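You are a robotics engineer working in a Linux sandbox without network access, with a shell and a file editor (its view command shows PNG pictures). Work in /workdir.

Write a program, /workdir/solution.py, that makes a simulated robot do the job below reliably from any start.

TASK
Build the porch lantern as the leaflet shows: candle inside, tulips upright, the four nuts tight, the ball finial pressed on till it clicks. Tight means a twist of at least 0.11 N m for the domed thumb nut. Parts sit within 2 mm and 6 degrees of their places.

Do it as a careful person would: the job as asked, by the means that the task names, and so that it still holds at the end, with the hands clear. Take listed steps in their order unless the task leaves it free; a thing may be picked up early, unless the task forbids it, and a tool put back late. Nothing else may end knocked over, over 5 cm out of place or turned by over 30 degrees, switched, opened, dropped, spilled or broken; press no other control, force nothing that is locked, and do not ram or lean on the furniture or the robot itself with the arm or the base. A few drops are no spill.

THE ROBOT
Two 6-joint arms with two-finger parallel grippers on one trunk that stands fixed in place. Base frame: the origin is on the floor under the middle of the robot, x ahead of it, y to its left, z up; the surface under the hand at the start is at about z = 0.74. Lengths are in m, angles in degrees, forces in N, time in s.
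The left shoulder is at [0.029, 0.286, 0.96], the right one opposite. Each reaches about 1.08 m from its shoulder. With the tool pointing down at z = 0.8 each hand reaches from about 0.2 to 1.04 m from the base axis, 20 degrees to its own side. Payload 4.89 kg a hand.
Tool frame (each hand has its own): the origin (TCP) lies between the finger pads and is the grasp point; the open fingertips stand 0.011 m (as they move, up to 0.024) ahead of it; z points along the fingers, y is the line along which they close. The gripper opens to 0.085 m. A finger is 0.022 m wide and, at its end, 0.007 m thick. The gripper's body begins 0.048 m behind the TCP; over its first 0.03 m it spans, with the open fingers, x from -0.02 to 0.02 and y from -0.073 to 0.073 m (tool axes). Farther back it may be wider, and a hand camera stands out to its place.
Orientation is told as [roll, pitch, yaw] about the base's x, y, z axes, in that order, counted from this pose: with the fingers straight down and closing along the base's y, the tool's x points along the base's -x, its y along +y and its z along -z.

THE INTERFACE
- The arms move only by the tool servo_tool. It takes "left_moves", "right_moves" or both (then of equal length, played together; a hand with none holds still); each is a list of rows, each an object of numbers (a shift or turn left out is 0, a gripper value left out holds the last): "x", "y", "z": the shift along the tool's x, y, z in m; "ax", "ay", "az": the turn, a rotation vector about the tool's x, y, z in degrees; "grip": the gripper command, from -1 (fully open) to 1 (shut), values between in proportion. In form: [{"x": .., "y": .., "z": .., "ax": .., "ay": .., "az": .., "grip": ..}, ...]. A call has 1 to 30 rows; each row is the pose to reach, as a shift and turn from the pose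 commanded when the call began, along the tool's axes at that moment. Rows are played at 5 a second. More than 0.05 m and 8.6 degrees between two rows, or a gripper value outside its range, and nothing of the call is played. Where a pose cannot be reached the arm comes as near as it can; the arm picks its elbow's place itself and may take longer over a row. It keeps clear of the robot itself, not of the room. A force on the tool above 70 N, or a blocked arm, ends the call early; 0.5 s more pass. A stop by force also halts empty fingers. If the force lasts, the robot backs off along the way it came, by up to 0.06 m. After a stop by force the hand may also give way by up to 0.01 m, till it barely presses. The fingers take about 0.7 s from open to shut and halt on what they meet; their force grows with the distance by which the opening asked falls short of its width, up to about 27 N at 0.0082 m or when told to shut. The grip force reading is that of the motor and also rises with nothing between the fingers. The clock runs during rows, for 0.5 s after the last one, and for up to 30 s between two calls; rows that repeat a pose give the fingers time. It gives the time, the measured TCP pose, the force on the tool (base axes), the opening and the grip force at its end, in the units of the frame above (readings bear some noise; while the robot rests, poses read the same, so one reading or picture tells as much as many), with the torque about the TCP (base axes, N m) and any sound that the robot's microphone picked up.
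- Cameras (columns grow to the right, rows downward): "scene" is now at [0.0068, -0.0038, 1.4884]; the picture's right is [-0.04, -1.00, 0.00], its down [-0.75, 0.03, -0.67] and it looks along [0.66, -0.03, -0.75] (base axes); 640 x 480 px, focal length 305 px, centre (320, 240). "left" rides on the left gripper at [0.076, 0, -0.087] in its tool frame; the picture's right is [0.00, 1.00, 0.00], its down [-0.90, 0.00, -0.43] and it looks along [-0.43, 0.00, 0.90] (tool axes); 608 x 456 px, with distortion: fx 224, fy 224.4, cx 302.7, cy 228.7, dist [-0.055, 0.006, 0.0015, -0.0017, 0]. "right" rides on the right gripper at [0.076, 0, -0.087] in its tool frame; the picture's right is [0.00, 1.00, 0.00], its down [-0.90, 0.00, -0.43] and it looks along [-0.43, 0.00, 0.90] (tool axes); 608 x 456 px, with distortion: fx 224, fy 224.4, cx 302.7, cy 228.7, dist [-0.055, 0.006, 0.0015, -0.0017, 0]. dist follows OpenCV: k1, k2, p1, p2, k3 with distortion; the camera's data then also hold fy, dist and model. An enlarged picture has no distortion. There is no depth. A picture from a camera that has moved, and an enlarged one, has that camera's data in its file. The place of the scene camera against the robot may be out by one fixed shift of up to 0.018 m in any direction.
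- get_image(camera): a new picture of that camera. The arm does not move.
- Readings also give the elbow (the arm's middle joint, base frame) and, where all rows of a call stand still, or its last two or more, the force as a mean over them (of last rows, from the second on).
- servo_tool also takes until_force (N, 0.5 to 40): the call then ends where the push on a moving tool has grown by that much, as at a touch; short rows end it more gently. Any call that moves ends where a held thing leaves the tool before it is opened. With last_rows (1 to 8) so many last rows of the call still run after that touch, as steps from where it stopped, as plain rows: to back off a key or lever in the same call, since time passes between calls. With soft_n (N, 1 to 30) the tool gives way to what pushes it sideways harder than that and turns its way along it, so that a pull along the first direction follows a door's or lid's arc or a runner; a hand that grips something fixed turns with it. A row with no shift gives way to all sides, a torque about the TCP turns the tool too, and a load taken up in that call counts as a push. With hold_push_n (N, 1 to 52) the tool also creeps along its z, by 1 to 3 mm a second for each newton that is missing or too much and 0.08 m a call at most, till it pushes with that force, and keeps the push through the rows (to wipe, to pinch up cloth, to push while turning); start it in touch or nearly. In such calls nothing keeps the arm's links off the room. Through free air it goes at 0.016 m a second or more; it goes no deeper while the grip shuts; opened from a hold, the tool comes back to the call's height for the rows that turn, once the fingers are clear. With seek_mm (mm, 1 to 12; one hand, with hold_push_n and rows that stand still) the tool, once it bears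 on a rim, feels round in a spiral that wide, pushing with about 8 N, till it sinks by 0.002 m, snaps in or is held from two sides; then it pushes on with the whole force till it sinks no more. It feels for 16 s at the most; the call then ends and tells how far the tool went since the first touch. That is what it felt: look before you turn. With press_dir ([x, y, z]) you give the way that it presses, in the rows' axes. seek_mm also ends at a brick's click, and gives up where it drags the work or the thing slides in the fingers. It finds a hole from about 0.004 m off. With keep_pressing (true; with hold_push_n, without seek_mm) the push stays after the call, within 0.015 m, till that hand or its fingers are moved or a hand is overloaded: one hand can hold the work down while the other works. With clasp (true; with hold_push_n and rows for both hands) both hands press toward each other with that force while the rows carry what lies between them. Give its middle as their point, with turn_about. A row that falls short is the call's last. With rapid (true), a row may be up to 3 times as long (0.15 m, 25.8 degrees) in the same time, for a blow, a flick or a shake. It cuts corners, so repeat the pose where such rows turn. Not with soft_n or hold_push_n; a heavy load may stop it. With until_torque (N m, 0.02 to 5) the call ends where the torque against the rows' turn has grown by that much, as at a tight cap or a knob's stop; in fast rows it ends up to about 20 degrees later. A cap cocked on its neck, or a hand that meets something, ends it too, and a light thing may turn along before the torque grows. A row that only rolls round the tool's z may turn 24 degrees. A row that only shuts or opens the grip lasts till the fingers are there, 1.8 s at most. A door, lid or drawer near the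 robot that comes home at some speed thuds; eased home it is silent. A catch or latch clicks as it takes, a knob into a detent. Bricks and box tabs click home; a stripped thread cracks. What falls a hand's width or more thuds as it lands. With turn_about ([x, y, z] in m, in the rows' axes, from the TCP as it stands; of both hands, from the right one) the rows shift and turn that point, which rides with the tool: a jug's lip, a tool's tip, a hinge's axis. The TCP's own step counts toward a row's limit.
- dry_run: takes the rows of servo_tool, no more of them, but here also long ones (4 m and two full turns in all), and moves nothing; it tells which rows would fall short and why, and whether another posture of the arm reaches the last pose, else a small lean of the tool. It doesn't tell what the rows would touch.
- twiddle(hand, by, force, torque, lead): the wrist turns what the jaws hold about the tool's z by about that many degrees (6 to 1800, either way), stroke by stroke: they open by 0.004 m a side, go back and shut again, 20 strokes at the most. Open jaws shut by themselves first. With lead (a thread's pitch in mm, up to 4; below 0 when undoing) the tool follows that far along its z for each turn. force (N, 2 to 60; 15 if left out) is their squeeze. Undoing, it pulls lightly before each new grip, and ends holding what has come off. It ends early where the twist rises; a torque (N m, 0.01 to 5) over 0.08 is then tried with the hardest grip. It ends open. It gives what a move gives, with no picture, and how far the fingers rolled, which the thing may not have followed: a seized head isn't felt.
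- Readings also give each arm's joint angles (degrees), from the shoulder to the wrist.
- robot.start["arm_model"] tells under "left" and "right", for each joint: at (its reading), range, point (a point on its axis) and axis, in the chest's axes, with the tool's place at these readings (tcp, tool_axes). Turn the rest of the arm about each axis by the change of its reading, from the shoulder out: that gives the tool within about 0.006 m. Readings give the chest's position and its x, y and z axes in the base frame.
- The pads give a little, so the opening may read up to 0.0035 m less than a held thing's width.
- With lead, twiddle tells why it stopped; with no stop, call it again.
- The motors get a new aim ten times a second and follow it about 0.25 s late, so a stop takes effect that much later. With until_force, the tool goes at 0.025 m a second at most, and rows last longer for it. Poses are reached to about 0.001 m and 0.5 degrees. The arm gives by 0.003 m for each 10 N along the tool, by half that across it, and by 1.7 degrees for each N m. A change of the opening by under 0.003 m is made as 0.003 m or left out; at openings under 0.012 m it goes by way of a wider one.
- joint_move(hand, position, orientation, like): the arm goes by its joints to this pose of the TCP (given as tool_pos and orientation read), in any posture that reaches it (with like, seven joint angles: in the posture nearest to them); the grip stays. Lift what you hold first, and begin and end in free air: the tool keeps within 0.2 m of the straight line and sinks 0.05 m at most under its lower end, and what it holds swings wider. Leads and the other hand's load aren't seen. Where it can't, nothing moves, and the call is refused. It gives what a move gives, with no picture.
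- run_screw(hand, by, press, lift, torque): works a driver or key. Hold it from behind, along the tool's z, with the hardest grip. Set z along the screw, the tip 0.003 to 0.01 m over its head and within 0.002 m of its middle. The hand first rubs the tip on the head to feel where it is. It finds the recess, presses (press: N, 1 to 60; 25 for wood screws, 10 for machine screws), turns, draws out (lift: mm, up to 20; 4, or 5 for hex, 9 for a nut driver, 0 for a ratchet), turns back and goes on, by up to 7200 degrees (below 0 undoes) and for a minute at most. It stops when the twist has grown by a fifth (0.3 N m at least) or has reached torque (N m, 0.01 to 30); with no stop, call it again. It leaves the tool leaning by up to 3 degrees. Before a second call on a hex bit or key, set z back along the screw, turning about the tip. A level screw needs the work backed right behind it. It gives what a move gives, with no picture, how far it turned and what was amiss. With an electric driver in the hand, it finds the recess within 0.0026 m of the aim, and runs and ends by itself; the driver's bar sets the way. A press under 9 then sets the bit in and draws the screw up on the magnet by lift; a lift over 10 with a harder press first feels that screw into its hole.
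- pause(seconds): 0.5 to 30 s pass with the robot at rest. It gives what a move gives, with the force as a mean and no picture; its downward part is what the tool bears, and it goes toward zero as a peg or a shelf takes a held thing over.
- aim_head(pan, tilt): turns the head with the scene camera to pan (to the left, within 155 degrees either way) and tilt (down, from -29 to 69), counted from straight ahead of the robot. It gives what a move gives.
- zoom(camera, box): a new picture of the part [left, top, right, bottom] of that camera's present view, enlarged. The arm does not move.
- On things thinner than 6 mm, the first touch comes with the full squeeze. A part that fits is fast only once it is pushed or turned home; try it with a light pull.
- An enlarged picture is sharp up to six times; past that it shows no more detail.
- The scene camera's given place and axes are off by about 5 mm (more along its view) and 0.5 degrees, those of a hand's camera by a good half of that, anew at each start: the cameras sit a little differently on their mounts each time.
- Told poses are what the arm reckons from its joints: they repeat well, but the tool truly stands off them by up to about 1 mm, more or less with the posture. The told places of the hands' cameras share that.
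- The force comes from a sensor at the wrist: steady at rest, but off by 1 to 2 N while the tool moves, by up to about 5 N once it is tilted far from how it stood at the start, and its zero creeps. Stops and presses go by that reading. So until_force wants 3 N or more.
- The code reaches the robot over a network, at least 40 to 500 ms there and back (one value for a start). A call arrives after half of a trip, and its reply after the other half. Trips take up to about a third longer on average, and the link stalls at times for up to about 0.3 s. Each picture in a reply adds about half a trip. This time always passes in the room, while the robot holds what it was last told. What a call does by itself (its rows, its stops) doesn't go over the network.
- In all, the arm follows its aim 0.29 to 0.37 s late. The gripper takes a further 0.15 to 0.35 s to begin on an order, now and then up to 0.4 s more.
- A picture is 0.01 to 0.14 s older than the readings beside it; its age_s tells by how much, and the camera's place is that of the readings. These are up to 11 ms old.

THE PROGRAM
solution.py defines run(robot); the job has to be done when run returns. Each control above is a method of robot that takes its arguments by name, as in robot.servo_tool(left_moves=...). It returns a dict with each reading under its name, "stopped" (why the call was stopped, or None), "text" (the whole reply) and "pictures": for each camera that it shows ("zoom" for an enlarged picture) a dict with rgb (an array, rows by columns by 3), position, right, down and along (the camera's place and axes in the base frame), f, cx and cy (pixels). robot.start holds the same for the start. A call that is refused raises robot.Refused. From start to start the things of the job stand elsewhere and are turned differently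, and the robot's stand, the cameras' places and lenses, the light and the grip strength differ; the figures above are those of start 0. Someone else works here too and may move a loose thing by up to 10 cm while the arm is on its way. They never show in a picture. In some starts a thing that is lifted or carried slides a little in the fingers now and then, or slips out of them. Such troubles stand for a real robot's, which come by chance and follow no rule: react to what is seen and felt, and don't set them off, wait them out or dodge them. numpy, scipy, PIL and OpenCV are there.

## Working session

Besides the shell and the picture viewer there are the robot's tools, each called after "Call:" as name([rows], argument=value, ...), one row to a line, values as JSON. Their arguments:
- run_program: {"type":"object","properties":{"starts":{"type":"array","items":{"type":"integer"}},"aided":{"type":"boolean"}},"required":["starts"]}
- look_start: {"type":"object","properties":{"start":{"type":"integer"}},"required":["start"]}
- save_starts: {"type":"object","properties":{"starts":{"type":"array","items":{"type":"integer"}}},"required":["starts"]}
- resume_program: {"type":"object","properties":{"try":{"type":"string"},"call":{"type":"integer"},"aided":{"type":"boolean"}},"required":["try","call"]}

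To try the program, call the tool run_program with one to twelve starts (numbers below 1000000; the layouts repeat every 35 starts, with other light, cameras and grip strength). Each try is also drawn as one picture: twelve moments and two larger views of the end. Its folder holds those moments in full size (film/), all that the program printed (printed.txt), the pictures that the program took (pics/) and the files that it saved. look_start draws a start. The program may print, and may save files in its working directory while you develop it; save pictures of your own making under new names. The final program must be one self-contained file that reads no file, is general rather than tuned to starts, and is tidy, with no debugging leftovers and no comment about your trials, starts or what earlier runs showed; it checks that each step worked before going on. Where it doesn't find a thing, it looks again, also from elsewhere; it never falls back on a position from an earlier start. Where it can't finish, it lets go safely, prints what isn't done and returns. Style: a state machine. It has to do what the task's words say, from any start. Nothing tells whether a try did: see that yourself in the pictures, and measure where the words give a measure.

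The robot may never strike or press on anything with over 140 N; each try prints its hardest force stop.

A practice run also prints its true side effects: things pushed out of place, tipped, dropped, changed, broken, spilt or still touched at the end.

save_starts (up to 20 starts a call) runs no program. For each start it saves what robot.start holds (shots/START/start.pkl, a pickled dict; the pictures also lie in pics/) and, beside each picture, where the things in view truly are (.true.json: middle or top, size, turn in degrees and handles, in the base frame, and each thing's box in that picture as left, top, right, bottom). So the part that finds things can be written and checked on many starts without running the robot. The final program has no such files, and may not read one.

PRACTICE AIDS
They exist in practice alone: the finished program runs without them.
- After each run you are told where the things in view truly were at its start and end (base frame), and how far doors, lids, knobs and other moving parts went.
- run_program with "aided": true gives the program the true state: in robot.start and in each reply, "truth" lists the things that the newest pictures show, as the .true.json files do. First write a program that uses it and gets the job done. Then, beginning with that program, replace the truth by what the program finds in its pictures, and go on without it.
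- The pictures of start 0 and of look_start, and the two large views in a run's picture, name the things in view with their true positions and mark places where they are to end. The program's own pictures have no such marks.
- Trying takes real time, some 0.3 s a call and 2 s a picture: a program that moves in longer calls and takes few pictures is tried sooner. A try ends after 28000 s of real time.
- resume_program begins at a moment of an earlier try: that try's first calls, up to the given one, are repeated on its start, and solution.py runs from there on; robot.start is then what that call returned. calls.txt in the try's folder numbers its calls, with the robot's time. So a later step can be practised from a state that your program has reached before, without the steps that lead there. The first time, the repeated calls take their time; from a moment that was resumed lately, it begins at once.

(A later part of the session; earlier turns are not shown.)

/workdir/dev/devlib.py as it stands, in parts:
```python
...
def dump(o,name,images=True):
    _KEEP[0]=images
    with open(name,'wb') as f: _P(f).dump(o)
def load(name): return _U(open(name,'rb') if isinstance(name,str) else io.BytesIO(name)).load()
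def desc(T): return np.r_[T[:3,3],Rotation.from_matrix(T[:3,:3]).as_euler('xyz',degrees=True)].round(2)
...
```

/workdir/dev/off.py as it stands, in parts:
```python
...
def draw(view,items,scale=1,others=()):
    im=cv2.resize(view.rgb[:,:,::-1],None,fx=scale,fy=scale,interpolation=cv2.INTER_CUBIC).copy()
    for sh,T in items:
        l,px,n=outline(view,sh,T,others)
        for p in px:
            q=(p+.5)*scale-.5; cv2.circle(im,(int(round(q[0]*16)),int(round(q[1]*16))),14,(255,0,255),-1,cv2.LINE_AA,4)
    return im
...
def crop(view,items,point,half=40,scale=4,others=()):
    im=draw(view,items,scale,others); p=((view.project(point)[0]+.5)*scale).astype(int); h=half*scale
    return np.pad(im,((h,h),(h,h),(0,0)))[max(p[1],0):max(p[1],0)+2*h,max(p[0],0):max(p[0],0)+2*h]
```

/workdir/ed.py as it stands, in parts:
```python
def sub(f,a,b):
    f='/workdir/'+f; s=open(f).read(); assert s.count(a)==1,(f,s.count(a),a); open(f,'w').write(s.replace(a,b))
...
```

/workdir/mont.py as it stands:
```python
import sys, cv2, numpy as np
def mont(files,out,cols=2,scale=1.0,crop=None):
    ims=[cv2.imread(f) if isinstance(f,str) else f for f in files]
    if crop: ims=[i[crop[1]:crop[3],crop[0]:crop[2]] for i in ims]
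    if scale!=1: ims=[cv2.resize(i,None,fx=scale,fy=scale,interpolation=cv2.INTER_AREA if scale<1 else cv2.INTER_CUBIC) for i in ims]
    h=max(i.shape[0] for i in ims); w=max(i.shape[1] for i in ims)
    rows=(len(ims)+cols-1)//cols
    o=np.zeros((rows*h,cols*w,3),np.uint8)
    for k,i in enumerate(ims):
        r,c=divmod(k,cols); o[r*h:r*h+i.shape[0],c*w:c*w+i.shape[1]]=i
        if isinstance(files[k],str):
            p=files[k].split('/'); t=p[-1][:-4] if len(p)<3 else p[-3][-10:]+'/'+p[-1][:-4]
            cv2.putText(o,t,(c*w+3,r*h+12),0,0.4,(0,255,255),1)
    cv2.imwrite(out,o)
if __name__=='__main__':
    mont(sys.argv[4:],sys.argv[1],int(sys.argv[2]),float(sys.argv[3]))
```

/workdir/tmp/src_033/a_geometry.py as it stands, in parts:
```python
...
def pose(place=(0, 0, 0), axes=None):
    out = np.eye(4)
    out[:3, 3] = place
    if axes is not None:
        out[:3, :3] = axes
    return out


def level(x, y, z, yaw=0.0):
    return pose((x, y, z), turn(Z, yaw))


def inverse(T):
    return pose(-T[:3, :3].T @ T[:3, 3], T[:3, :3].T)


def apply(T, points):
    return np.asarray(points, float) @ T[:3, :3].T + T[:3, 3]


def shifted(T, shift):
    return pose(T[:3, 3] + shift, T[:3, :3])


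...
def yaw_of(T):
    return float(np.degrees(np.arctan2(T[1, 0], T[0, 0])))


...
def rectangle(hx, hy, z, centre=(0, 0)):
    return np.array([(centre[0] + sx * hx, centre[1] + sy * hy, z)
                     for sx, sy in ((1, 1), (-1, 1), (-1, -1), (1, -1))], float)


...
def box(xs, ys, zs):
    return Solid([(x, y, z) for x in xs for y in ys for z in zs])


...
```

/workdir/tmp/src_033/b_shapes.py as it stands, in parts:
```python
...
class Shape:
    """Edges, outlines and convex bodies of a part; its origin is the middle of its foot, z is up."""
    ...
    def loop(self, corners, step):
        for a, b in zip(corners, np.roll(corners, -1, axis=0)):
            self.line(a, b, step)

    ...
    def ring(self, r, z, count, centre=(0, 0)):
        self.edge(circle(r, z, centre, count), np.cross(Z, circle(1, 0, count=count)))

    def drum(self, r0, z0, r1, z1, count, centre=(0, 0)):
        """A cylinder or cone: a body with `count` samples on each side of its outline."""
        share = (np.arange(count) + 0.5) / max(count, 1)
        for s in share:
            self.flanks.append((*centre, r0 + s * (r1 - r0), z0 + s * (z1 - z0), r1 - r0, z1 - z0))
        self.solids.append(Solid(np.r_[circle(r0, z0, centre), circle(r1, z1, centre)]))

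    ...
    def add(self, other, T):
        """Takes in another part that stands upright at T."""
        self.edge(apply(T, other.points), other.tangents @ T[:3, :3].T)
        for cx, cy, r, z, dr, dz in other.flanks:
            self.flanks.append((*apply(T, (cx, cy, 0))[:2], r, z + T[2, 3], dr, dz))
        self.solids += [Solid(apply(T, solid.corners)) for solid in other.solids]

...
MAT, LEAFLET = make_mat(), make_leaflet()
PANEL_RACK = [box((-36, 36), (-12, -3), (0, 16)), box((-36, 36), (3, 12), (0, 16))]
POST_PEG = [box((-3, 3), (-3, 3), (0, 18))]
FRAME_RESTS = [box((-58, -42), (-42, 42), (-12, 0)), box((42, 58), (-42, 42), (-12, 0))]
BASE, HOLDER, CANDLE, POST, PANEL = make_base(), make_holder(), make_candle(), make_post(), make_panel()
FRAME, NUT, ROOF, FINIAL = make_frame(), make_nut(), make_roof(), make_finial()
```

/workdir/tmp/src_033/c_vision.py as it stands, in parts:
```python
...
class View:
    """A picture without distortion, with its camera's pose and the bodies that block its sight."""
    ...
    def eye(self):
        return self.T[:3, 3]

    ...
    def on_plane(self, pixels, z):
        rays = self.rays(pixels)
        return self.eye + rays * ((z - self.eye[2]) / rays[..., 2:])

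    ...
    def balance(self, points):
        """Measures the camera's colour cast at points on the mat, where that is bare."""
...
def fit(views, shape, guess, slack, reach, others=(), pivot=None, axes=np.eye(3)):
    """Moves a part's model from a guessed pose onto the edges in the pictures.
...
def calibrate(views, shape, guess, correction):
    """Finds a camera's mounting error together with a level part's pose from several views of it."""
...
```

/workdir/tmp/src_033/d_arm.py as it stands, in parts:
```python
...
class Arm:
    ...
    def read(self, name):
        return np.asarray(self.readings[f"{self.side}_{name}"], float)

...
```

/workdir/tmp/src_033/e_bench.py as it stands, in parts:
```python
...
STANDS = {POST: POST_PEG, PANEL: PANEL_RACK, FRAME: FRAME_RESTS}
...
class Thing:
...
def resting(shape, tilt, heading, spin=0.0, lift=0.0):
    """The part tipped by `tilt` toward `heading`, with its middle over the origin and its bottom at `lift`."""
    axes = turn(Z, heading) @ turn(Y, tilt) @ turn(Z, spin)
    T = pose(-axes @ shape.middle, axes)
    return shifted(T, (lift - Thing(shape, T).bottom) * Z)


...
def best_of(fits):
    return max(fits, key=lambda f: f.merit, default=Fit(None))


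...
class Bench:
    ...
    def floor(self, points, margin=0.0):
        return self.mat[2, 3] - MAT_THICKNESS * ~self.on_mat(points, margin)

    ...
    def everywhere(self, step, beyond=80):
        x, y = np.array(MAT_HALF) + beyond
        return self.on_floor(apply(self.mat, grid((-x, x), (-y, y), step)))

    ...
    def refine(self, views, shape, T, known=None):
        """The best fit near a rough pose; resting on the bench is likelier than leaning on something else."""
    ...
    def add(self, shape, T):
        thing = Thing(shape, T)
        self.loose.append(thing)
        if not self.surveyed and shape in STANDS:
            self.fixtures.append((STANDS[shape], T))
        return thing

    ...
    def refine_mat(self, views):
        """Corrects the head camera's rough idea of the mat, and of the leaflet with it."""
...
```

View /workdir/tmp/a31.png

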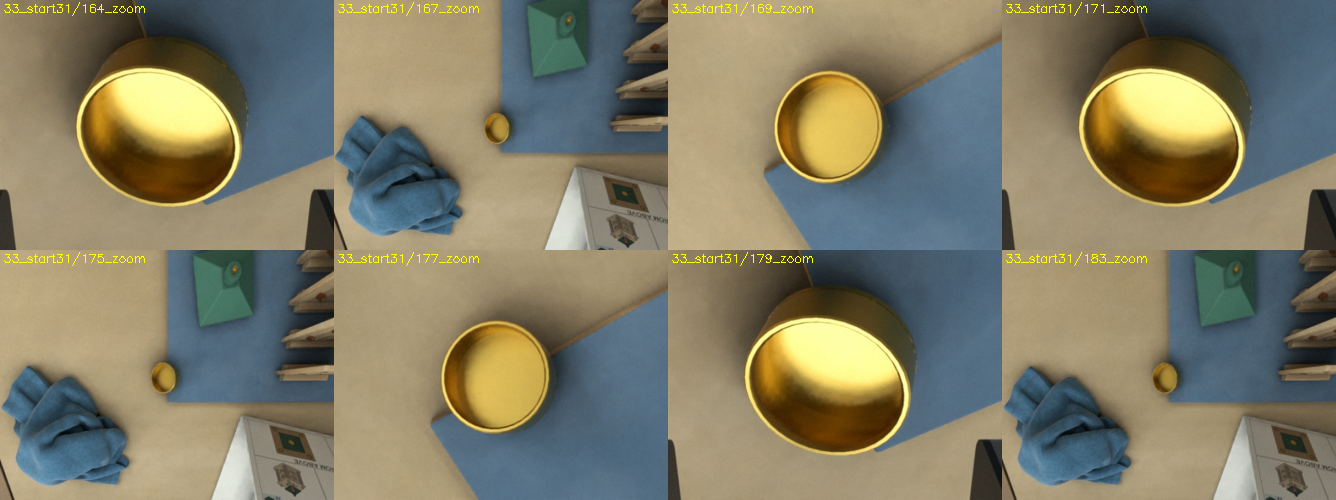

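View /workdir/tmp/a25.png

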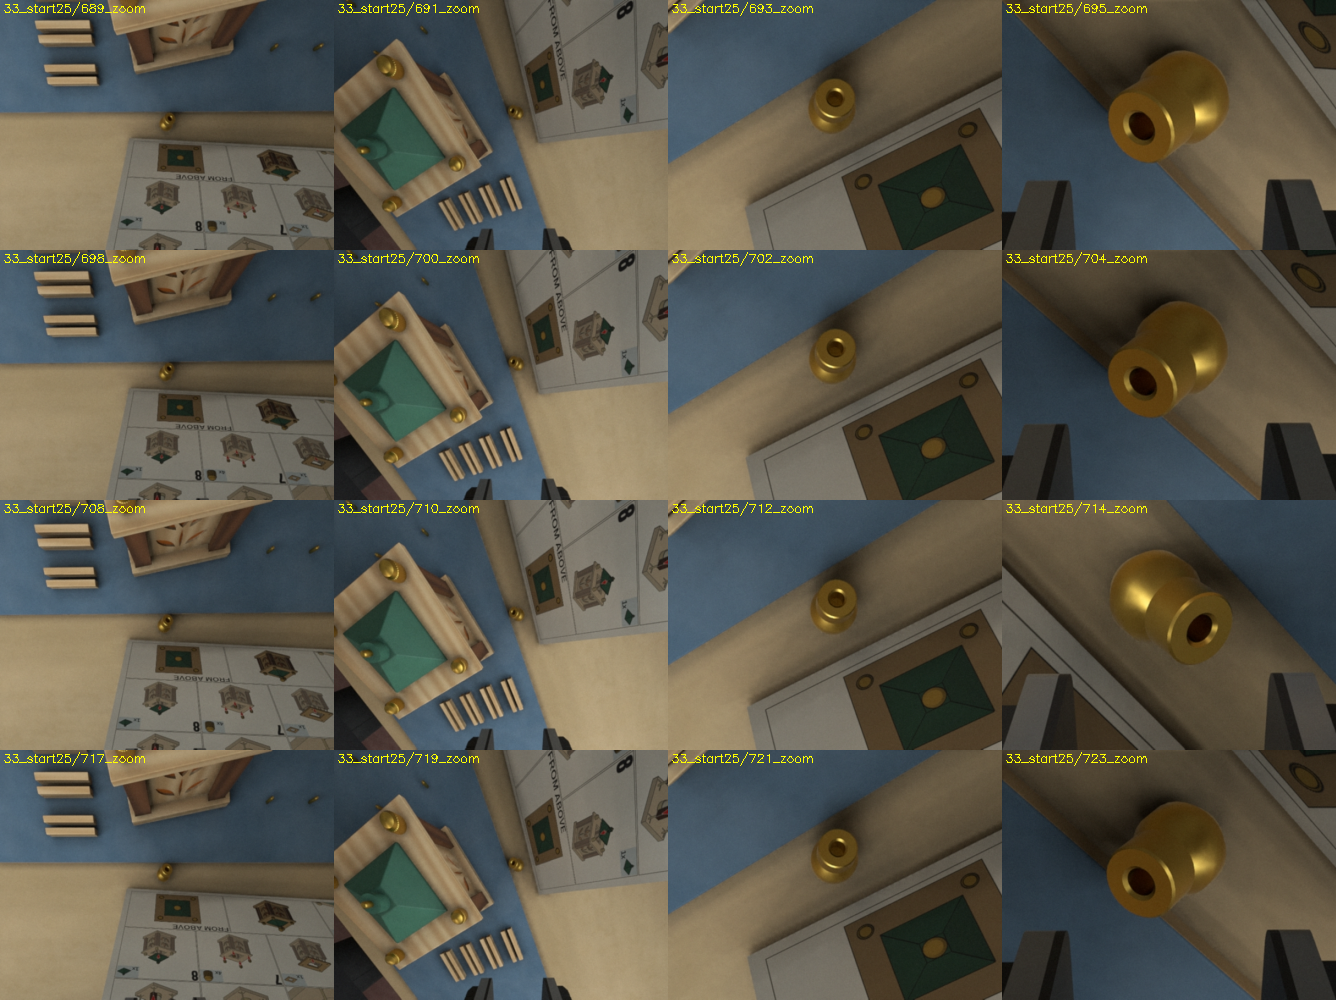

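View /workdir/tmp/a29.png

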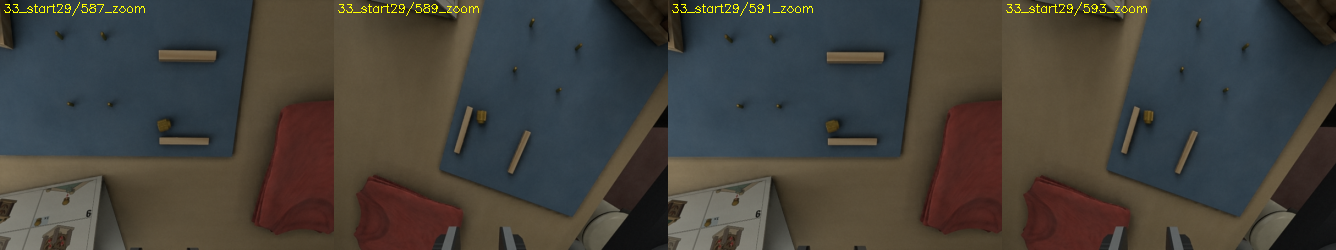

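```bash
cd /workdir; cat dev/off.py; cat runs/033_start31/pics/171_zoom.json; echo; cat dev/e8.py; ls dev; sed -n 1,60p runs/033_start31/calls.txt | awk '{printf "%s:%s ", $1,$4}'; ls runs/033_start31/pics/*zoom.png | head -24 | xargs -n1 basename | tr '\n' ' '
```

```text
import sys,glob,pickle,os
sys.path.insert(0,'/workdir')
from mont import mont
for _f in sorted(glob.glob('/workdir/src/*.py'))+['/workdir/dev/devlib.py']: exec(compile(open(_f).read(),_f,'exec'))
def draw(view,items,scale=1,others=()):
    im=cv2.resize(view.rgb[:,:,::-1],None,fx=scale,fy=scale,interpolation=cv2.INTER_CUBIC).copy()
    for sh,T in items:
        l,px,n=outline(view,sh,T,others)
        for p in px:
            q=(p+.5)*scale-.5; cv2.circle(im,(int(round(q[0]*16)),int(round(q[1]*16))),14,(255,0,255),-1,cv2.LINE_AA,4)
    return im
import json
def picture(run,call):
    d=f'/workdir/runs/{run}'
    calls=[int(l.split()[0]) for l in open(d+'/calls.txt') if 'zoom' in l]
    fs=sorted(glob.glob(d+'/pics/*_zoom.json'),key=lambda f:int(os.path.basename(f).split('_')[0])); f=fs[calls.index(call)-len(calls)]
    p=json.load(open(f)); p['rgb']=cv2.imread(f[:-4]+'png')[:,:,::-1]; return p
def ck(run,n): return load(glob.glob(f'/workdir/runs/{run}/ck{n:04d}_*')[0])[0]
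def shot(run,call,arm,opening=None):
    v=View(picture(run,call),arm.correction,arm.offset); v.tool=v.told@inverse(arm.mount)
    v.blockers=[(fingers(round(arm.opening if opening is None else opening))+HAND[:1],v.tool,1.5)]; return v
def crop(view,items,point,half=40,scale=4,others=()):
    im=draw(view,items,scale,others); p=((view.project(point)[0]+.5)*scale).astype(int); h=half*scale
    return np.pad(im,((h,h),(h,h),(0,0)))[max(p[1],0):max(p[1],0)+2*h,max(p[0],0):max(p[0],0)+2*h]
{"position": [0.7316, -0.4203, 0.9056], "right": [0.304, 0.9288, 0.2118], "down": [0.8278, -0.3676, 0.4238], "along": [0.4715, 0.0464, -0.8806], "f": 1177.7, "cx": 293.7, "cy": 215.3, "age_s": 0.037}
DROP=globals().get('DROP',{'holder':0,'candle':0,'post':None,'frame':0,'roof':0})
SKIP=globals().get('SKIP',('nut','finial'))
_carry=Job.carry; _slid=Job.has_slid; _finish=Job.finish
_ST={'n':{}, 'rng':None,'forced':set()}
def carry(self):
    name=self.slot.shape.name; rng=_ST['rng']; k=_ST['n'].get(name,0); _ST['n'][name]=k+1
    if name in DROP and DROP[name] is None: DROP[name]=int(rng.integers(4))
    if DROP.get(name)==k:
        arm=self.arm; travel=arm.travel
        def dropping(goal,obstacles):
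            route=arm.route(goal,obstacles)
            if not route: return False
            n=int(rng.uniform(.15,.8)*(len(route)-3))+1
            arm.play(route[:n]); where=self.held.middle
            arm.play([arm.T]*3,self.plan.grip.width+10); arm.play([arm.T]*3,0)
            del arm.travel
            print('DROPPED',name,where.round()); note('DROPPED',name,where)
            raise Trouble('injected drop')
        arm.travel=dropping
    return _carry(self)
def has_slid(self):
    import sys
    key=(sys._getframe(1).f_code.co_name,len(self.steps[0]))
    if self.arm.held.shape is PANEL and key in (('lift',4),('align',3),('align',1)) and key not in _ST['forced']:
        _ST['forced'].add(key); return True
    return _slid(self)
def finish(self):
    self.steps=[s for s in self.steps if s]
    if len(self.steps)>1:
        sh=self.steps.pop(0)[0].shape; print('GAVE UP',sh.name); KIT[sh]-=self.bench.missing(sh); self.setbacks=self.hunts=0; self.bench.lost=[]; self.plan=None
        return self.choose
    return _finish(self)
Job.carry=carry; Job.has_slid=has_slid; Job.finish=finish
_order=leaflet_order
def leaflet_order(): return [s for s in _order() if s[0].shape.name not in SKIP]
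Job.clearing=lambda s:False
def run(robot):
    _ST['rng']=np.random.default_rng(int(abs(robot.start['right_tool_pos'][0])*1e4)+int(robot.start['pictures']['scene']['rgb'].sum()%1000))
    drive(robot,ckpt=globals().get('CKPT'))
cal1.py
col.py
devlib.py
dims.py
dims2.py
e1.py
e10.py
e11.py
e2.py
e3.py
e4.py
e5.py
e6.py
e7.py
e8.py
e9.py
explib.py
fake.py
fx.py
miss.py
off.py
t1.py
t2.py
t3.py
t4.py
t5.py
t6.py
t7.py
t8.py
t9.py
t_col.py
t_col2.py
t_edge.py
t_fall.py
t_flip.py
t_h.py
t_lf.py
t_lf2.py
t_lf3.py
t_s.py
t_slide.py
t_tul.py
t_wb.py
t_wb2.py
tally.py
u1.py
u2.py
u3.py
u4.py
u5.py
u6.py
u7.py
u8.py
1:servo_tool 2:servo_tool 3:zoom 4:servo_tool 5:zoom 6:servo_tool 7:zoom 8:servo_tool 9:zoom 10:servo_tool 11:zoom 12:servo_tool 13:zoom 14:servo_tool 15:zoom 16:servo_tool 17:zoom 18:servo_tool 19:zoom 20:servo_tool 21:zoom 22:servo_tool 23:zoom 24:servo_tool 25:zoom 26:servo_tool 27:servo_tool 28:zoom 29:servo_tool 30:zoom 31:servo_tool 32:zoom 33:servo_tool 34:zoom 35:servo_tool 36:zoom 37:servo_tool 38:zoom 39:servo_tool 40:zoom 41:servo_tool 42:zoom 43:servo_tool 44:zoom 45:servo_tool 46:zoom 47:servo_tool 48:zoom 49:servo_tool 50:servo_tool 51:zoom 52:servo_tool 53:servo_tool 54:zoom 55:servo_tool 56:servo_tool 57:servo_tool 58:servo_tool 59:servo_tool 60:zoom 004_zoom.png 007_zoom.png 009_zoom.png 012_zoom.png 014_zoom.png 017_zoom.png 019_zoom.png 022_zoom.png 024_zoom.png 027_zoom.png 030_zoom.png 032_zoom.png 036_zoom.png 039_zoom.png 041_zoom.png 044_zoom.png 046_zoom.png 049_zoom.png 051_zoom.png 054_zoom.png 056_zoom.png 059_zoom.png 061_zoom.png 065_zoom.png 
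```

```bash
cd /workdir/dev; cat > tidyrun.py <<'P'
"views of a tidy run (no checkpoints), calibrated on the base"
exec(open("/workdir/dev/off.py").read())
def pics(run):
    return sorted(glob.glob(f'/workdir/runs/{run}/pics/*_zoom.json'),key=lambda f:int(os.path.basename(f).split('_')[0]))
def pic(f):
    p=json.load(open(f)); p['rgb']=cv2.imread(f[:-4]+'png')[:,:,::-1]; return p
def setup(run,base,side):
    fs=pics(run); fs=fs[1:12] if side=='left' else fs[12:23]
    vs=[View(pic(f)) for f in fs]
    c,T=calibrate(vs[:9],BASE,base,np.eye(4))
    b=Bench(); b.base=level(*T[:3,3],yaw_of(T))
    return c,b,vs
def named(run,n,c,cast=np.zeros(3,np.float32)): return View(pic(f'/workdir/runs/{run}/pics/{n:03d}_zoom.json'),None,c,(),cast)
P
cat > v1.py <<'P'
exec(open("/workdir/dev/tidyrun.py").read())
import time
out={}
for run,base,side,mat,shape,ns,guess in (('033_start31',level(732,-5,749,177),'right',level(690,-35,749,1),HOLDER,(177,179),(814,-411,757)),
   ('033_start25',level(476,94,749,-80),'left',level(445,100,749,0),FINIAL,(721,723),(610,95,752)),('033_start25',level(476,94,749,-80),'right',level(445,100,749,0),FINIAL,(721,723),(610,95,752))):
    c,b,vs=setup(run,base,side); print(run,side,desc(c),desc(b.base))
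    b.mat=mat.copy(); b.mat[2,3]=b.base[2,3]
    ov=[View(pic(f),None,c) for f in (pics(run)[10:12] if side=='left' else pics(run)[21:23])]
    b.refine_mat(ov); print('mat',desc(b.mat)); cast=vs[0].balance(b.everywhere(10,-30))
    views=[named(run,n,c,cast) for n in ns]
    if shape is FINIAL: guess=views[1].on_plane(np.array([300,200.]),752)
    res=[]; t=time.time()
    for tilt in range(0,181,30):
        for h in range(0,360,30 if 0<tilt<180 else 360):
            T=resting(shape,tilt,h); T=shifted(T,np.array(guess)-apply(T,shape.middle))
            f=fit(views,shape,T,(6,6,6,20,20,20),4.0); res.append(f)
    print(time.time()-t,len(res))
    res.sort(key=lambda f:-f.merit)
    for f in res[:8]: th=Thing(shape,f.T); print(th.middle,round(th.tilt),round(th.heading),round(th.bottom,1),round(f.score,2),round(f.colour,2),f.count)
    best=res[0]
    out[run+side]=np.hstack([draw(v,[(shape,best.T)]) for v in views])
    dump((b,views,shape,best.T),f'/workdir/tmp/case_{run}_{side}.pkl')
cv2.imwrite('/workdir/tmp/v1.png',cv2.resize(np.vstack(list(out.values())),None,fx=.7,fy=.7))
P
OMP_NUM_THREADS=1 python3 v1.py
```

```text
033_start31 right [ 0.89  0.78 -3.73 -0.03  0.04 -0.05] [732.37  -5.13 749.45   0.     0.   176.73]
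mat [692.95 -27.95 749.38   0.     0.     0.64]
1.1449041366577148 62
[ 814.39 -411.43  756.11] 27 -86 738.4 0.73 0.98 210
[ 814.45 -411.38  756.07] 27 -87 738.3 0.73 0.98 209
[ 814.42 -411.45  756.23] 27 -87 738.6 0.73 0.99 210
[ 814.45 -411.41  756.14] 27 -87 738.4 0.73 0.99 209
[ 814.86 -411.46  755.32] 152 96 737.1 0.65 1.0 149
[ 815.16 -411.21  753.85] 146 94 734.4 0.61 1.0 146
[ 814.11 -411.64  756.56] 141 -1 735.9 0.54 1.0 140
[ 817.75 -410.04  745.05] 161 27 729.4 0.52 1.0 132
033_start25 left [-0.51  2.52  7.75 -0.22 -0.05  0.32] [475.28  93.34 750.33   0.     0.   -80.07]
mat [444.22 108.64 750.29  -0.     0.    -0.06]
1.0136985778808594 62
[614.38  83.37 755.69] 152 -41 741.8 0.73 0.97 164
[614.39  83.38 755.69] 152 -41 741.8 0.73 0.97 164
[614.4   83.38 755.74] 152 -41 741.9 0.71 0.96 163
[614.43  83.37 755.85] 155 -42 741.7 0.55 0.97 149
[614.01  81.52 748.87] 27 20 732.4 0.46 0.94 122
[615.23  81.79 749.59] 10 66 734.0 0.46 0.99 108
[612.24  81.48 750.84] 67 10 737.6 0.44 0.82 151
[613.89  81.93 749.23] 28 11 732.7 0.44 0.93 130
033_start25 right [-0.09  3.36  0.95  0.04  0.17 -0.14] [476.33  95.77 748.74   0.     0.   -79.97]
mat [445.67 112.12 748.74   0.    -0.     0.05]
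1.1817822456359863 62
[615.46  82.79 756.59] 150 -38 742.9 0.46 0.93 148
[613.46  84.95 758.95] 23 150 742.5 0.44 0.94 126
[613.41  85.01 759.01] 23 151 742.6 0.44 0.95 125
[613.36  85.08 759.17] 23 152 742.7 0.44 0.94 120
[614.12  83.63 751.7 ] 14 109 735.7 0.44 0.97 105
[613.53  84.08 753.78] 12 104 738.0 0.42 0.95 110
[613.44  84.92 758.66] 23 148 742.2 0.42 0.95 127
[613.73  84.61 756.86] 23 142 740.4 0.41 0.94 122
```

View /workdir/tmp/v1.png

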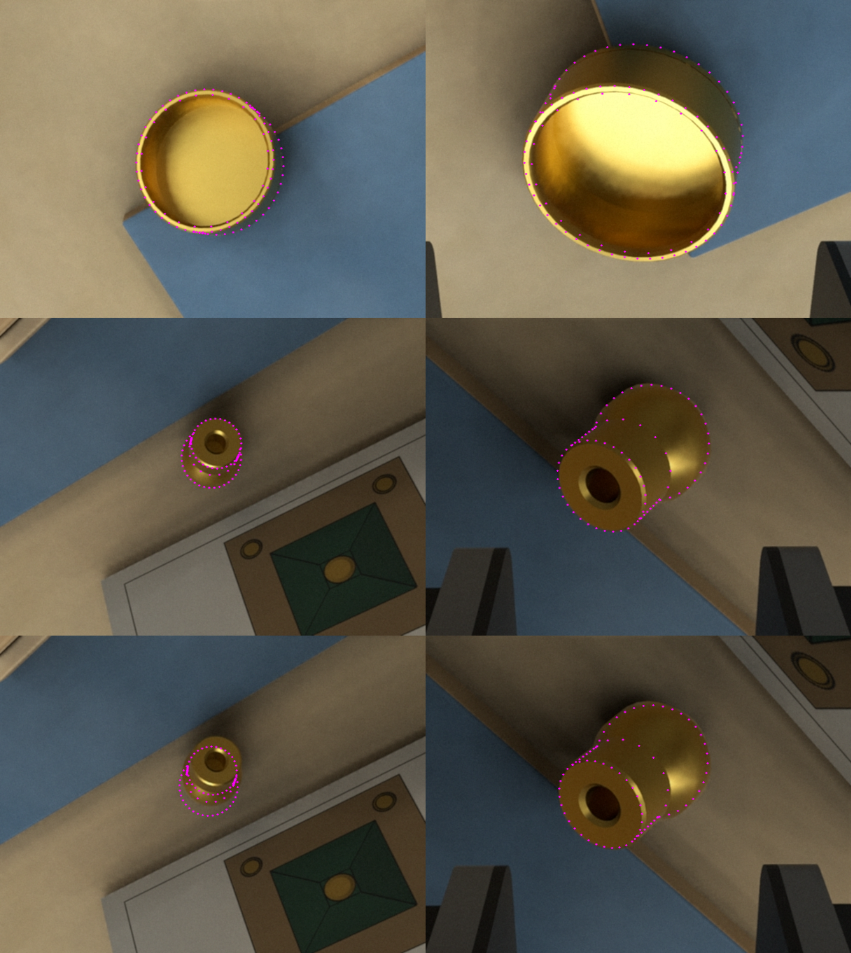

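```bash
cd /workdir/dev; cat > v2.py <<'P'
exec(open("/workdir/dev/tidyrun.py").read())
b,views,shape,T=load('/workdir/tmp/case_033_start31_right.pkl')
v=views[1]; im=v.rgb.astype(np.float32); v2=v; v.rgb=np.uint8(255*(im/255)**0.55)
a=draw(v,[(shape,T)],2)[20:480,300:1000]; c=draw(v,[],2)[20:480,300:1000]
cv2.imwrite('/workdir/tmp/v2.png',np.hstack([a,c]))
P
python3 v2.py
```

```text
(no output)
```

View /workdir/tmp/v2.png

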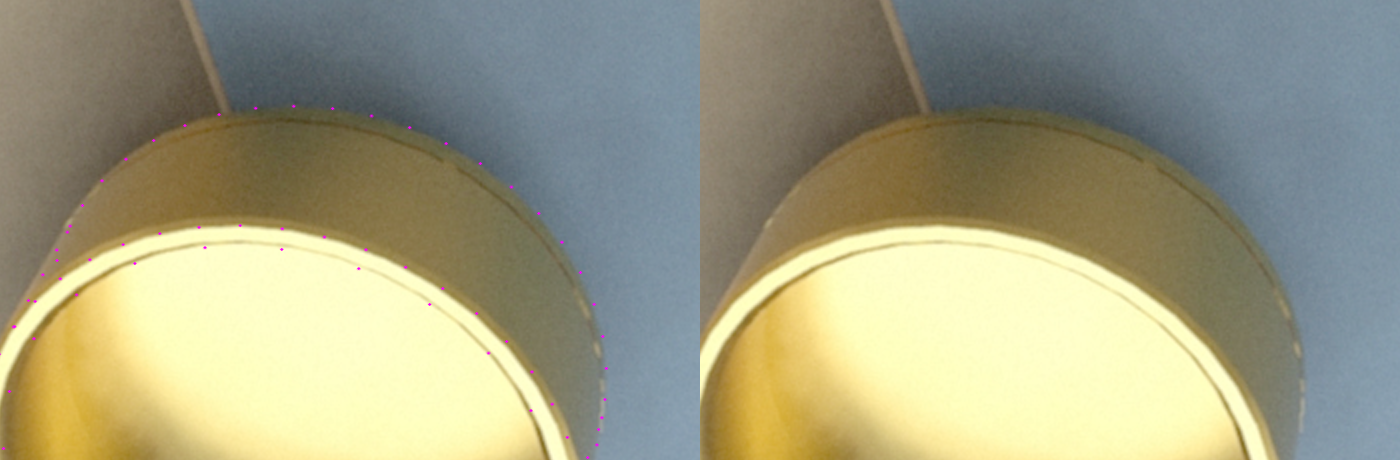

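```bash
cd /workdir/dev; cat > v3.py <<'P'
exec(open("/workdir/dev/tidyrun.py").read())
run='033_start29'
c,b,vs=setup(run,level(381,6,749,-100),'left'); b.mat=level(445,12,b.base[2,3],0)
b.refine_mat(vs[9:11]); print(desc(b.mat),desc(b.base))
views=[named(run,n,c) for n in (591,593)]
F=level(520,305,761+b.base[2,3]-749,0)
def rest(hw,hl,h,x):
    s=Shape('r','wood',180); s.loop(rectangle(hw,hl,h-12,(x,0)),3); s.loop(rectangle(hw,hl,-12,(x,0)),3); s.solids.append(box((x-hw,x+hw),(-hl,hl),(-12,h-12))); return s
best=[]
for x in (-50,50):
    res=[]
    for hw in (4,5,6,7,8):
        for hl in (38,40,42):
            s=rest(hw,hl,12,x); f=fit(views,s,F,(4,4,0.1,0.1,0.1,2),3); res.append((f.score,hw,hl,desc(inverse(F)@f.T),s,f.T))
    res.sort(key=lambda r:-r[0]); print(x,[r[:4] for r in res[:3]]); best.append(res[0][4:])
f=best_of(fit(views,NUT,shifted(resting(NUT,90,h),(552,273,b.base[2,3])),(6,6,.2,.2,.2,20),4) for h in range(0,360,20)); print(desc(f.T),f.merit,Thing(NUT,f.T).heading,Thing(NUT,f.T).middle)
cv2.imwrite('/workdir/tmp/v3.png',np.hstack([crop(v,best+[(NUT,f.T)],np.array([540,300,755.]),90,4) for v in views]))
dump((b,f.T,F),'/workdir/tmp/case29.pkl')
P
OMP_NUM_THREADS=1 python3 v3.py
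```

```text
[448.46   7.83 749.61   0.     0.     1.1 ] [ 381.15    5.94  749.61    0.      0.   -100.44]
-50 [(0.5891341864594519, 5, 38, array([-4.51, -2.66, -0.01, -0.  ,  0.02, -1.05])), (0.5145416219107526, 5, 40, array([-4.3 ,  0.52, -0.02,  0.  ,  0.02,  0.51])), (0.5031341226245135, 5, 42, array([-4.42,  0.7 , -0.02, -0.  ,  0.02, -1.66]))]
50 [(0.9686286840294748, 5, 40, array([ 4.74, -0.03, -0.01,  0.  , -0.01,  0.11])), (0.9332937886395535, 5, 38, array([ 4.73,  1.95, -0.01,  0.  , -0.01,  0.08])), (0.7610938381889291, 4, 40, array([ 4.31, -0.08,  0.02, -0.  ,  0.01,  0.17]))]
[554.25 263.61 757.7   10.95  90.   116.25] 0.8703419524665637 105.3003615394882 [551.53 273.55 757.71]
```

View /workdir/tmp/v3.png

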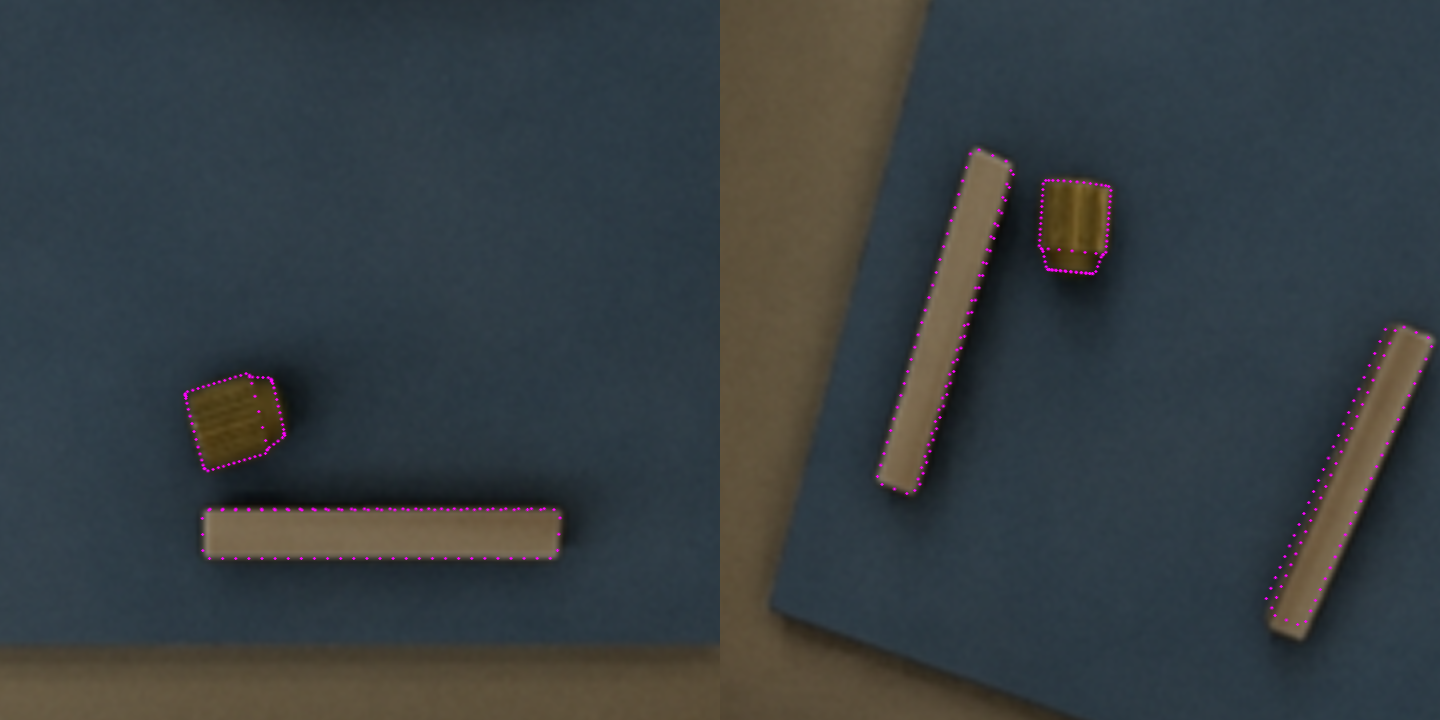

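```bash
cd /workdir/dev; cat > v4.py <<'P'
exec(open("/workdir/dev/tidyrun.py").read())
run='033_start25'
c,b,vs=setup(run,level(476,94,749,-80),'left'); z=b.base[2,3]
views=[named(run,n,c) for n in (689,691,698,700)]
def rack(a,bb,hl,h):
    s=Shape('r','wood',180)
    for sg in (-1,1):
        y=sg*(a+bb)/2; s.loop(rectangle(hl,(bb-a)/2,h,(0,y)),3); s.loop(rectangle(hl,(bb-a)/2,0,(0,y)),3); s.solids.append(box((-hl,hl),(sg*a,sg*bb),(0,h)))
    return s
items=[]
for x in (510,555):
    P=level(x,-50,z,-90); p=[3,11,35,16]; 
    def sc(p): s=rack(*p); f=fit(views,s,P,(4,4,0.1,0.1,0.1,2),3); return f.score,s,f.T
    best=sc(p)
    for it in range(2):
        for k,vals in ((3,(8,10,12,14,16,18,20)),(1,(9,10,11,12,13)),(0,(2.5,3,3.5,4)),(2,(30,33,35,37,40))):
            for v in vals:
                q=list(p); q[k]=v; r=sc(q)
                if r[0]>best[0]: best,p=r,q
    print(x,p,best[0],desc(inverse(P)@best[2])); items.append(best[1:])
ims=[crop(v,items,np.array([530,-50,755.]),90,4) for v in views[:2]]
cv2.imwrite('/workdir/tmp/v4.png',np.hstack(ims))
run='033_start29'
c,b,vs=setup(run,level(381,6,749,-100),'left'); z=b.base[2,3]
views=[named(run,n,c) for n in (591,593)]
for r in (1.5,2,2.5,3):
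  for h in (10,12,14,16,18,20,22):
    s=Shape('p','brass',0,0.5); s.drum(r,0,r,h,8); s.ring(r,h,12); s.ring(r,0,12)
    print(r,h,np.round([fit(views,s,level(x,y,z),(3,3,.1,.1,.1,1),2).score for x,y in ((525,130),(525,190),(445,190))],2),end=' | ')
  print()
def rest(hw,hl,h,x):
    s=Shape('r','wood',180); s.loop(rectangle(hw,hl,h,(x,0)),3); s.loop(rectangle(hw,hl,0,(x,0)),3); s.solids.append(box((x-hw,x+hw),(-hl,hl),(0,h))); return s
for h in (10,11,12,13):
    print(h,[(round(f.score,2),desc(f.T)[:2]) for f in (fit(views,rest(5,40,h,x),level(520,305,z,0),(2,2,.1,.1,.1,1),1.5) for x in (-55,55))])
P
OMP_NUM_THREADS=1 python3 v4.py
```

```text
510 [3, 11, 35, 16] 0.813225241200638 [ 0.4  -0.33 -0.01  0.03  0.    0.05]
555 [3, 11, 35, 14] 0.8269754621210567 [ 1.01 -1.01  0.01 -0.06 -0.01 -0.03]
1.5 10 [0.63 0.69 0.6 ] | 1.5 12 [0.64 0.74 0.59] | 1.5 14 [0.7  0.74 0.66] | 1.5 16 [0.75 0.77 0.71] | 1.5 18 [0.8  0.79 0.72] | 1.5 20 [0.79 0.78 0.71] | 1.5 22 [0.73 0.78 0.67] | 
2 10 [0.8  0.85 0.75] | 2 12 [0.83 0.88 0.81] | 2 14 [0.87 0.88 0.84] | 2 16 [0.88 0.87 0.84] | 2 18 [0.85 0.86 0.82] | 2 20 [0.8  0.84 0.79] | 2 22 [0.75 0.81 0.74] | 
2.5 10 [0.87 0.83 0.88] | 2.5 12 [0.88 0.8  0.86] | 2.5 14 [0.85 0.79 0.83] | 2.5 16 [0.78 0.76 0.79] | 2.5 18 [0.75 0.74 0.75] | 2.5 20 [0.71 0.72 0.72] | 2.5 22 [0.66 0.68 0.69] | 
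3 10 [0.8  0.74 0.78] | 3 12 [0.77 0.65 0.75] | 3 14 [0.66 0.6  0.67] | 3 16 [0.58 0.57 0.66] | 3 18 [0.59 0.58 0.63] | 3 20 [0.58 0.56 0.59] | 3 22 [0.53 0.56 0.55] | 
10 [(0.88, array([519.27, 305.21])), (0.97, array([519.82, 305.09]))]
11 [(0.87, array([519.47, 305.15])), (0.97, array([519.79, 305.02]))]
12 [(0.85, array([519.66, 305.1 ])), (0.97, array([519.75, 304.96]))]
13 [(0.82, array([519.84, 305.03])), (0.97, array([519.71, 304.9 ]))]
```

View /workdir/tmp/v4.png

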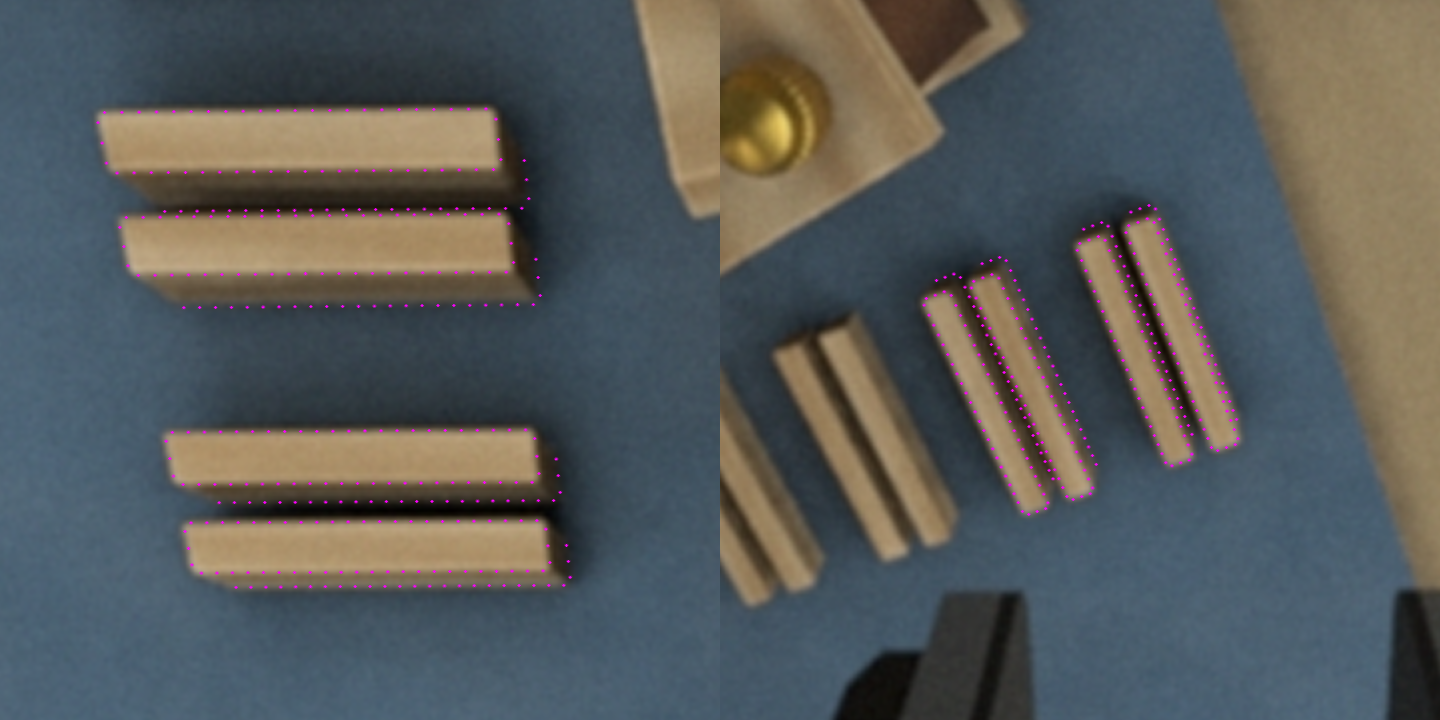

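```bash
cd /workdir; python3 - <<'P'
from ed import sub
sub('src/b_shapes.py','''PANEL_RACK = [box((-36, 36), (-12, -3), (0, 16)), box((-36, 36), (3, 12), (0, 16))]
POST_PEG = [box((-3, 3), (-3, 3), (0, 18))]
FRAME_RESTS = [box((-58, -42), (-42, 42), (-12, 0)), box((42, 58), (-42, 42), (-12, 0))]''',
'''PANEL_RACK = [box((-35.5, 35.5), side, (0, 15.5)) for side in ((-11.5, -3), (3, 11.5))]
POST_PEG = [box((-3, 3), (-3, 3), (0, 16))]
FRAME_RESTS = [box(side, (-40.5, 40.5), (-12, 0)) for side in ((-60.5, -49.5), (49.5, 60.5))]''')
sub('src/e_bench.py','''            self.fixtures.append((STANDS[shape], T))''',
'''            along_mat = pose(T[:3, 3], self.mat[:3, :3])
            self.fixtures.append((STANDS[shape], along_mat if shape is FRAME else T))''')
P
cd dev; cat > v5.py <<'P'
exec(open("/workdir/dev/tidyrun.py").read())
def show(tag,shape,f):
    th=Thing(shape,f.T); print(tag,th.middle,round(th.tilt),round(th.heading),round(th.bottom,1),round(f.merit,2),f.count)
for case in ('033_start31_right','033_start25_left'):
    b,views,shape,T=load(f'/workdir/tmp/case_{case}.pkl'); mid=apply(T,shape.middle)
    for tilt,h in ((0,0),(15,-90),(25,-90),(83.5,-40),(83.5,140))[:3 if shape is HOLDER else 5]:
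        G=shifted(resting(shape,tilt,h),(*mid[:2],b.floor(mid))); th=b.add(shape,G)
        t=_time.time()
        f=b.refine(views[:1],shape,G,th); show(f'{tilt} first',shape,f); th.T=f.T
        show('   last',shape,b.refine(views[1:],shape,th.T,th)); show('   both',shape,b.refine(views,shape,th.T,th)); b.loose.remove(th); print('    ',round(_time.time()-t,1),'s')
P
OMP_NUM_THREADS=1 python3 v5.py
```

```text
0 first [ 815.35 -412.85  754.2 ] 12 -111 741.1 0.67 87
   last [ 813.22 -411.98  758.7 ] 26 -86 741.2 0.74 104
   both [ 813.81 -411.98  758.14] 25 -85 741.0 0.66 204
     0.1 s
15 first [ 815.35 -412.85  754.2 ] 12 -111 741.1 0.67 87
   last [ 813.22 -411.98  758.7 ] 26 -86 741.2 0.74 104
   both [ 813.81 -411.98  758.14] 25 -85 741.0 0.66 204
     0.1 s
25 first [ 815.35 -412.85  754.2 ] 12 -111 741.1 0.67 87
   last [ 813.22 -411.98  758.7 ] 26 -86 741.2 0.74 104
   both [ 813.81 -411.98  758.14] 25 -85 741.0 0.66 204
     0.1 s
0 first [613.84  83.95 756.67] 6 -81 741.5 0.58 58
   last [617.19  84.74 758.23] 17 32 742.1 0.5 43
   both [617.03  85.36 758.51] 18 -3 742.3 0.39 131
     0.3 s
15 first [613.84  83.95 756.69] 6 -80 741.5 0.59 56
   last [617.22  84.84 758.24] 17 33 742.1 0.51 43
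   both [617.    85.36 758.48] 18 -3 742.3 0.4 132
     0.3 s
25 first [613.81  83.94 756.72] 6 -78 741.6 0.57 57
   last [616.78  84.56 758.03] 18 26 741.8 0.53 41
   both [616.92  85.45 758.5 ] 18 -2 742.3 0.42 132
     0.3 s
83.5 first [613.18  85.17 752.97] 105 -48 741.7 0.41 83
   last [612.29  83.37 753.4 ] 106 -21 742.2 0.48 79
   both [612.94  84.85 753.07] 105 -44 741.9 0.38 164
     0.2 s
83.5 first [618.11  80.29 752.26] 84 138 742.3 0.23 77
   last [619.27  79.73 752.27] 83 144 742.3 0.34 71
   both [619.39  80.3  752.26] 83 151 742.3 0.29 147
     0.1 s
```

```bash
cd /workdir/dev; cat t_wb2.py; echo ------; cat t_edge.py | head -60; ls ../runs | tr '\n' ' '; df -h /workdir | tail -1; du -sh ../runs
```

```text
from off import *
import collections
rows=pickle.load(open('/workdir/tmp/col.pkl','rb')); by=collections.defaultdict(list)
for run,s,state,name,t,p,blue in rows:
    if blue is not None and state=='locate': by[run,s].append(blue)
for d in sorted(glob.glob('/workdir/runs/030_start*')):
    run=os.path.basename(d); b=load(sorted(glob.glob(d+'/ck*_choose.pkl'))[0])[0].bench
    fs=sorted(glob.glob(d+'/pics/*_zoom.json'),key=lambda f:int(os.path.basename(f).split('_')[0]))
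    p=json.load(open(fs[0])); p['rgb']=cv2.imread(fs[0][:-4]+'png')[:,:,::-1]; v=View(p)
    print(run,os.path.basename(fs[0]),(100*v.balance(b.everywhere(10,-30))).round(1),(100*(np.median(by[run,'left'],axis=0)-MAT_TONE))[1:].round(1) if by[run,'left'] else None)
------
from off import *
for n in range(25):
    st=pickle.load(open(f'/workdir/shots/{n}/start.pkl','rb'))
    v=View(st['pictures']['scene'])
    rough = scan([v], MAT, [level(0, 0, 0, yaw) for yaw in range(-15, 16, 3)], grid((250, 900), (-300, 300), 12) + 749 * Z, 12, 3)
    m = best_of(fit([v], MAT, T, (30, 30, 0.1, 0.01, 0.01, 5), 20) for T in rough).T
    out=[]
    for y in (-300,-150,0):
        xs=np.arange(-165,-300,-1.0); P=apply(m,np.c_[xs,np.full(len(xs),y),np.full(len(xs),-8)])
        b=toned(sample(v.smoothed(1.0),v.project(P)[0][:,None])[:,0])[:,0]
        out.append(xs[np.argmin(np.diff(b))])
    ys=np.arange(-400,-1000,-1.0); P=apply(m,np.c_[np.full(len(ys),-120),ys,np.full(len(ys),-8)])
    b=toned(sample(v.smoothed(1.0),v.project(P)[0][:,None])[:,0])[:,0]
    print(n,desc(m)[[0,1,5]],out,ys[np.argmin(np.diff(b))])
001_start0 004_start0 005_start0 005_start2 005_start5 006_start0 007_start13 007_start15 007_start19 007_start2 007_start22 007_start4 008_start22 009_start0 009_start13 009_start2 009_start22 009_start4 009_start5 010_start0 010_start22 011_start22 012_start22 013_start22 014_start13 014_start22 014_start4 015_start13 015_start22 015_start4 016_start13 016_start22 016_start4 017_start13 018_start13 019_start22 020_start22 021_start22 022_start22 023_start22 024_start13 024_start22 024_start4 024_start5 025_start11 025_start13 025_start2 025_start23 025_start4 025_start5 027_start35 027_start36 027_start38 027_start41 027_start42 027_start43 027_start44 027_start45 027_start49 027_start51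 028_start12 028_start15 028_start17 028_start18 028_start19 028_start20 028_start36 028_start38 028_start41 028_start44 029_start70 029_start71 029_start72 029_start73 029_start74 029_start76 029_start77 029_start78 030_start10 030_start11 030_start14 030_start16 030_start21 030_start22 030_start23 030_start24 030_start38 030_start44 031_start20 031_start36 031_start7 031_start71 032_start10 032_start105 032_start107 032_start109 032_start110 032_start113 032_start118 032_start122 032_start124 032_start16 033_start25 033_start26 033_start27 033_start28 033_start29 033_start30 033_start31 033_start32 033_start33 033_start34 /dev/vda        252G  9.1G   73G  12% /
7.6G	../runs
```

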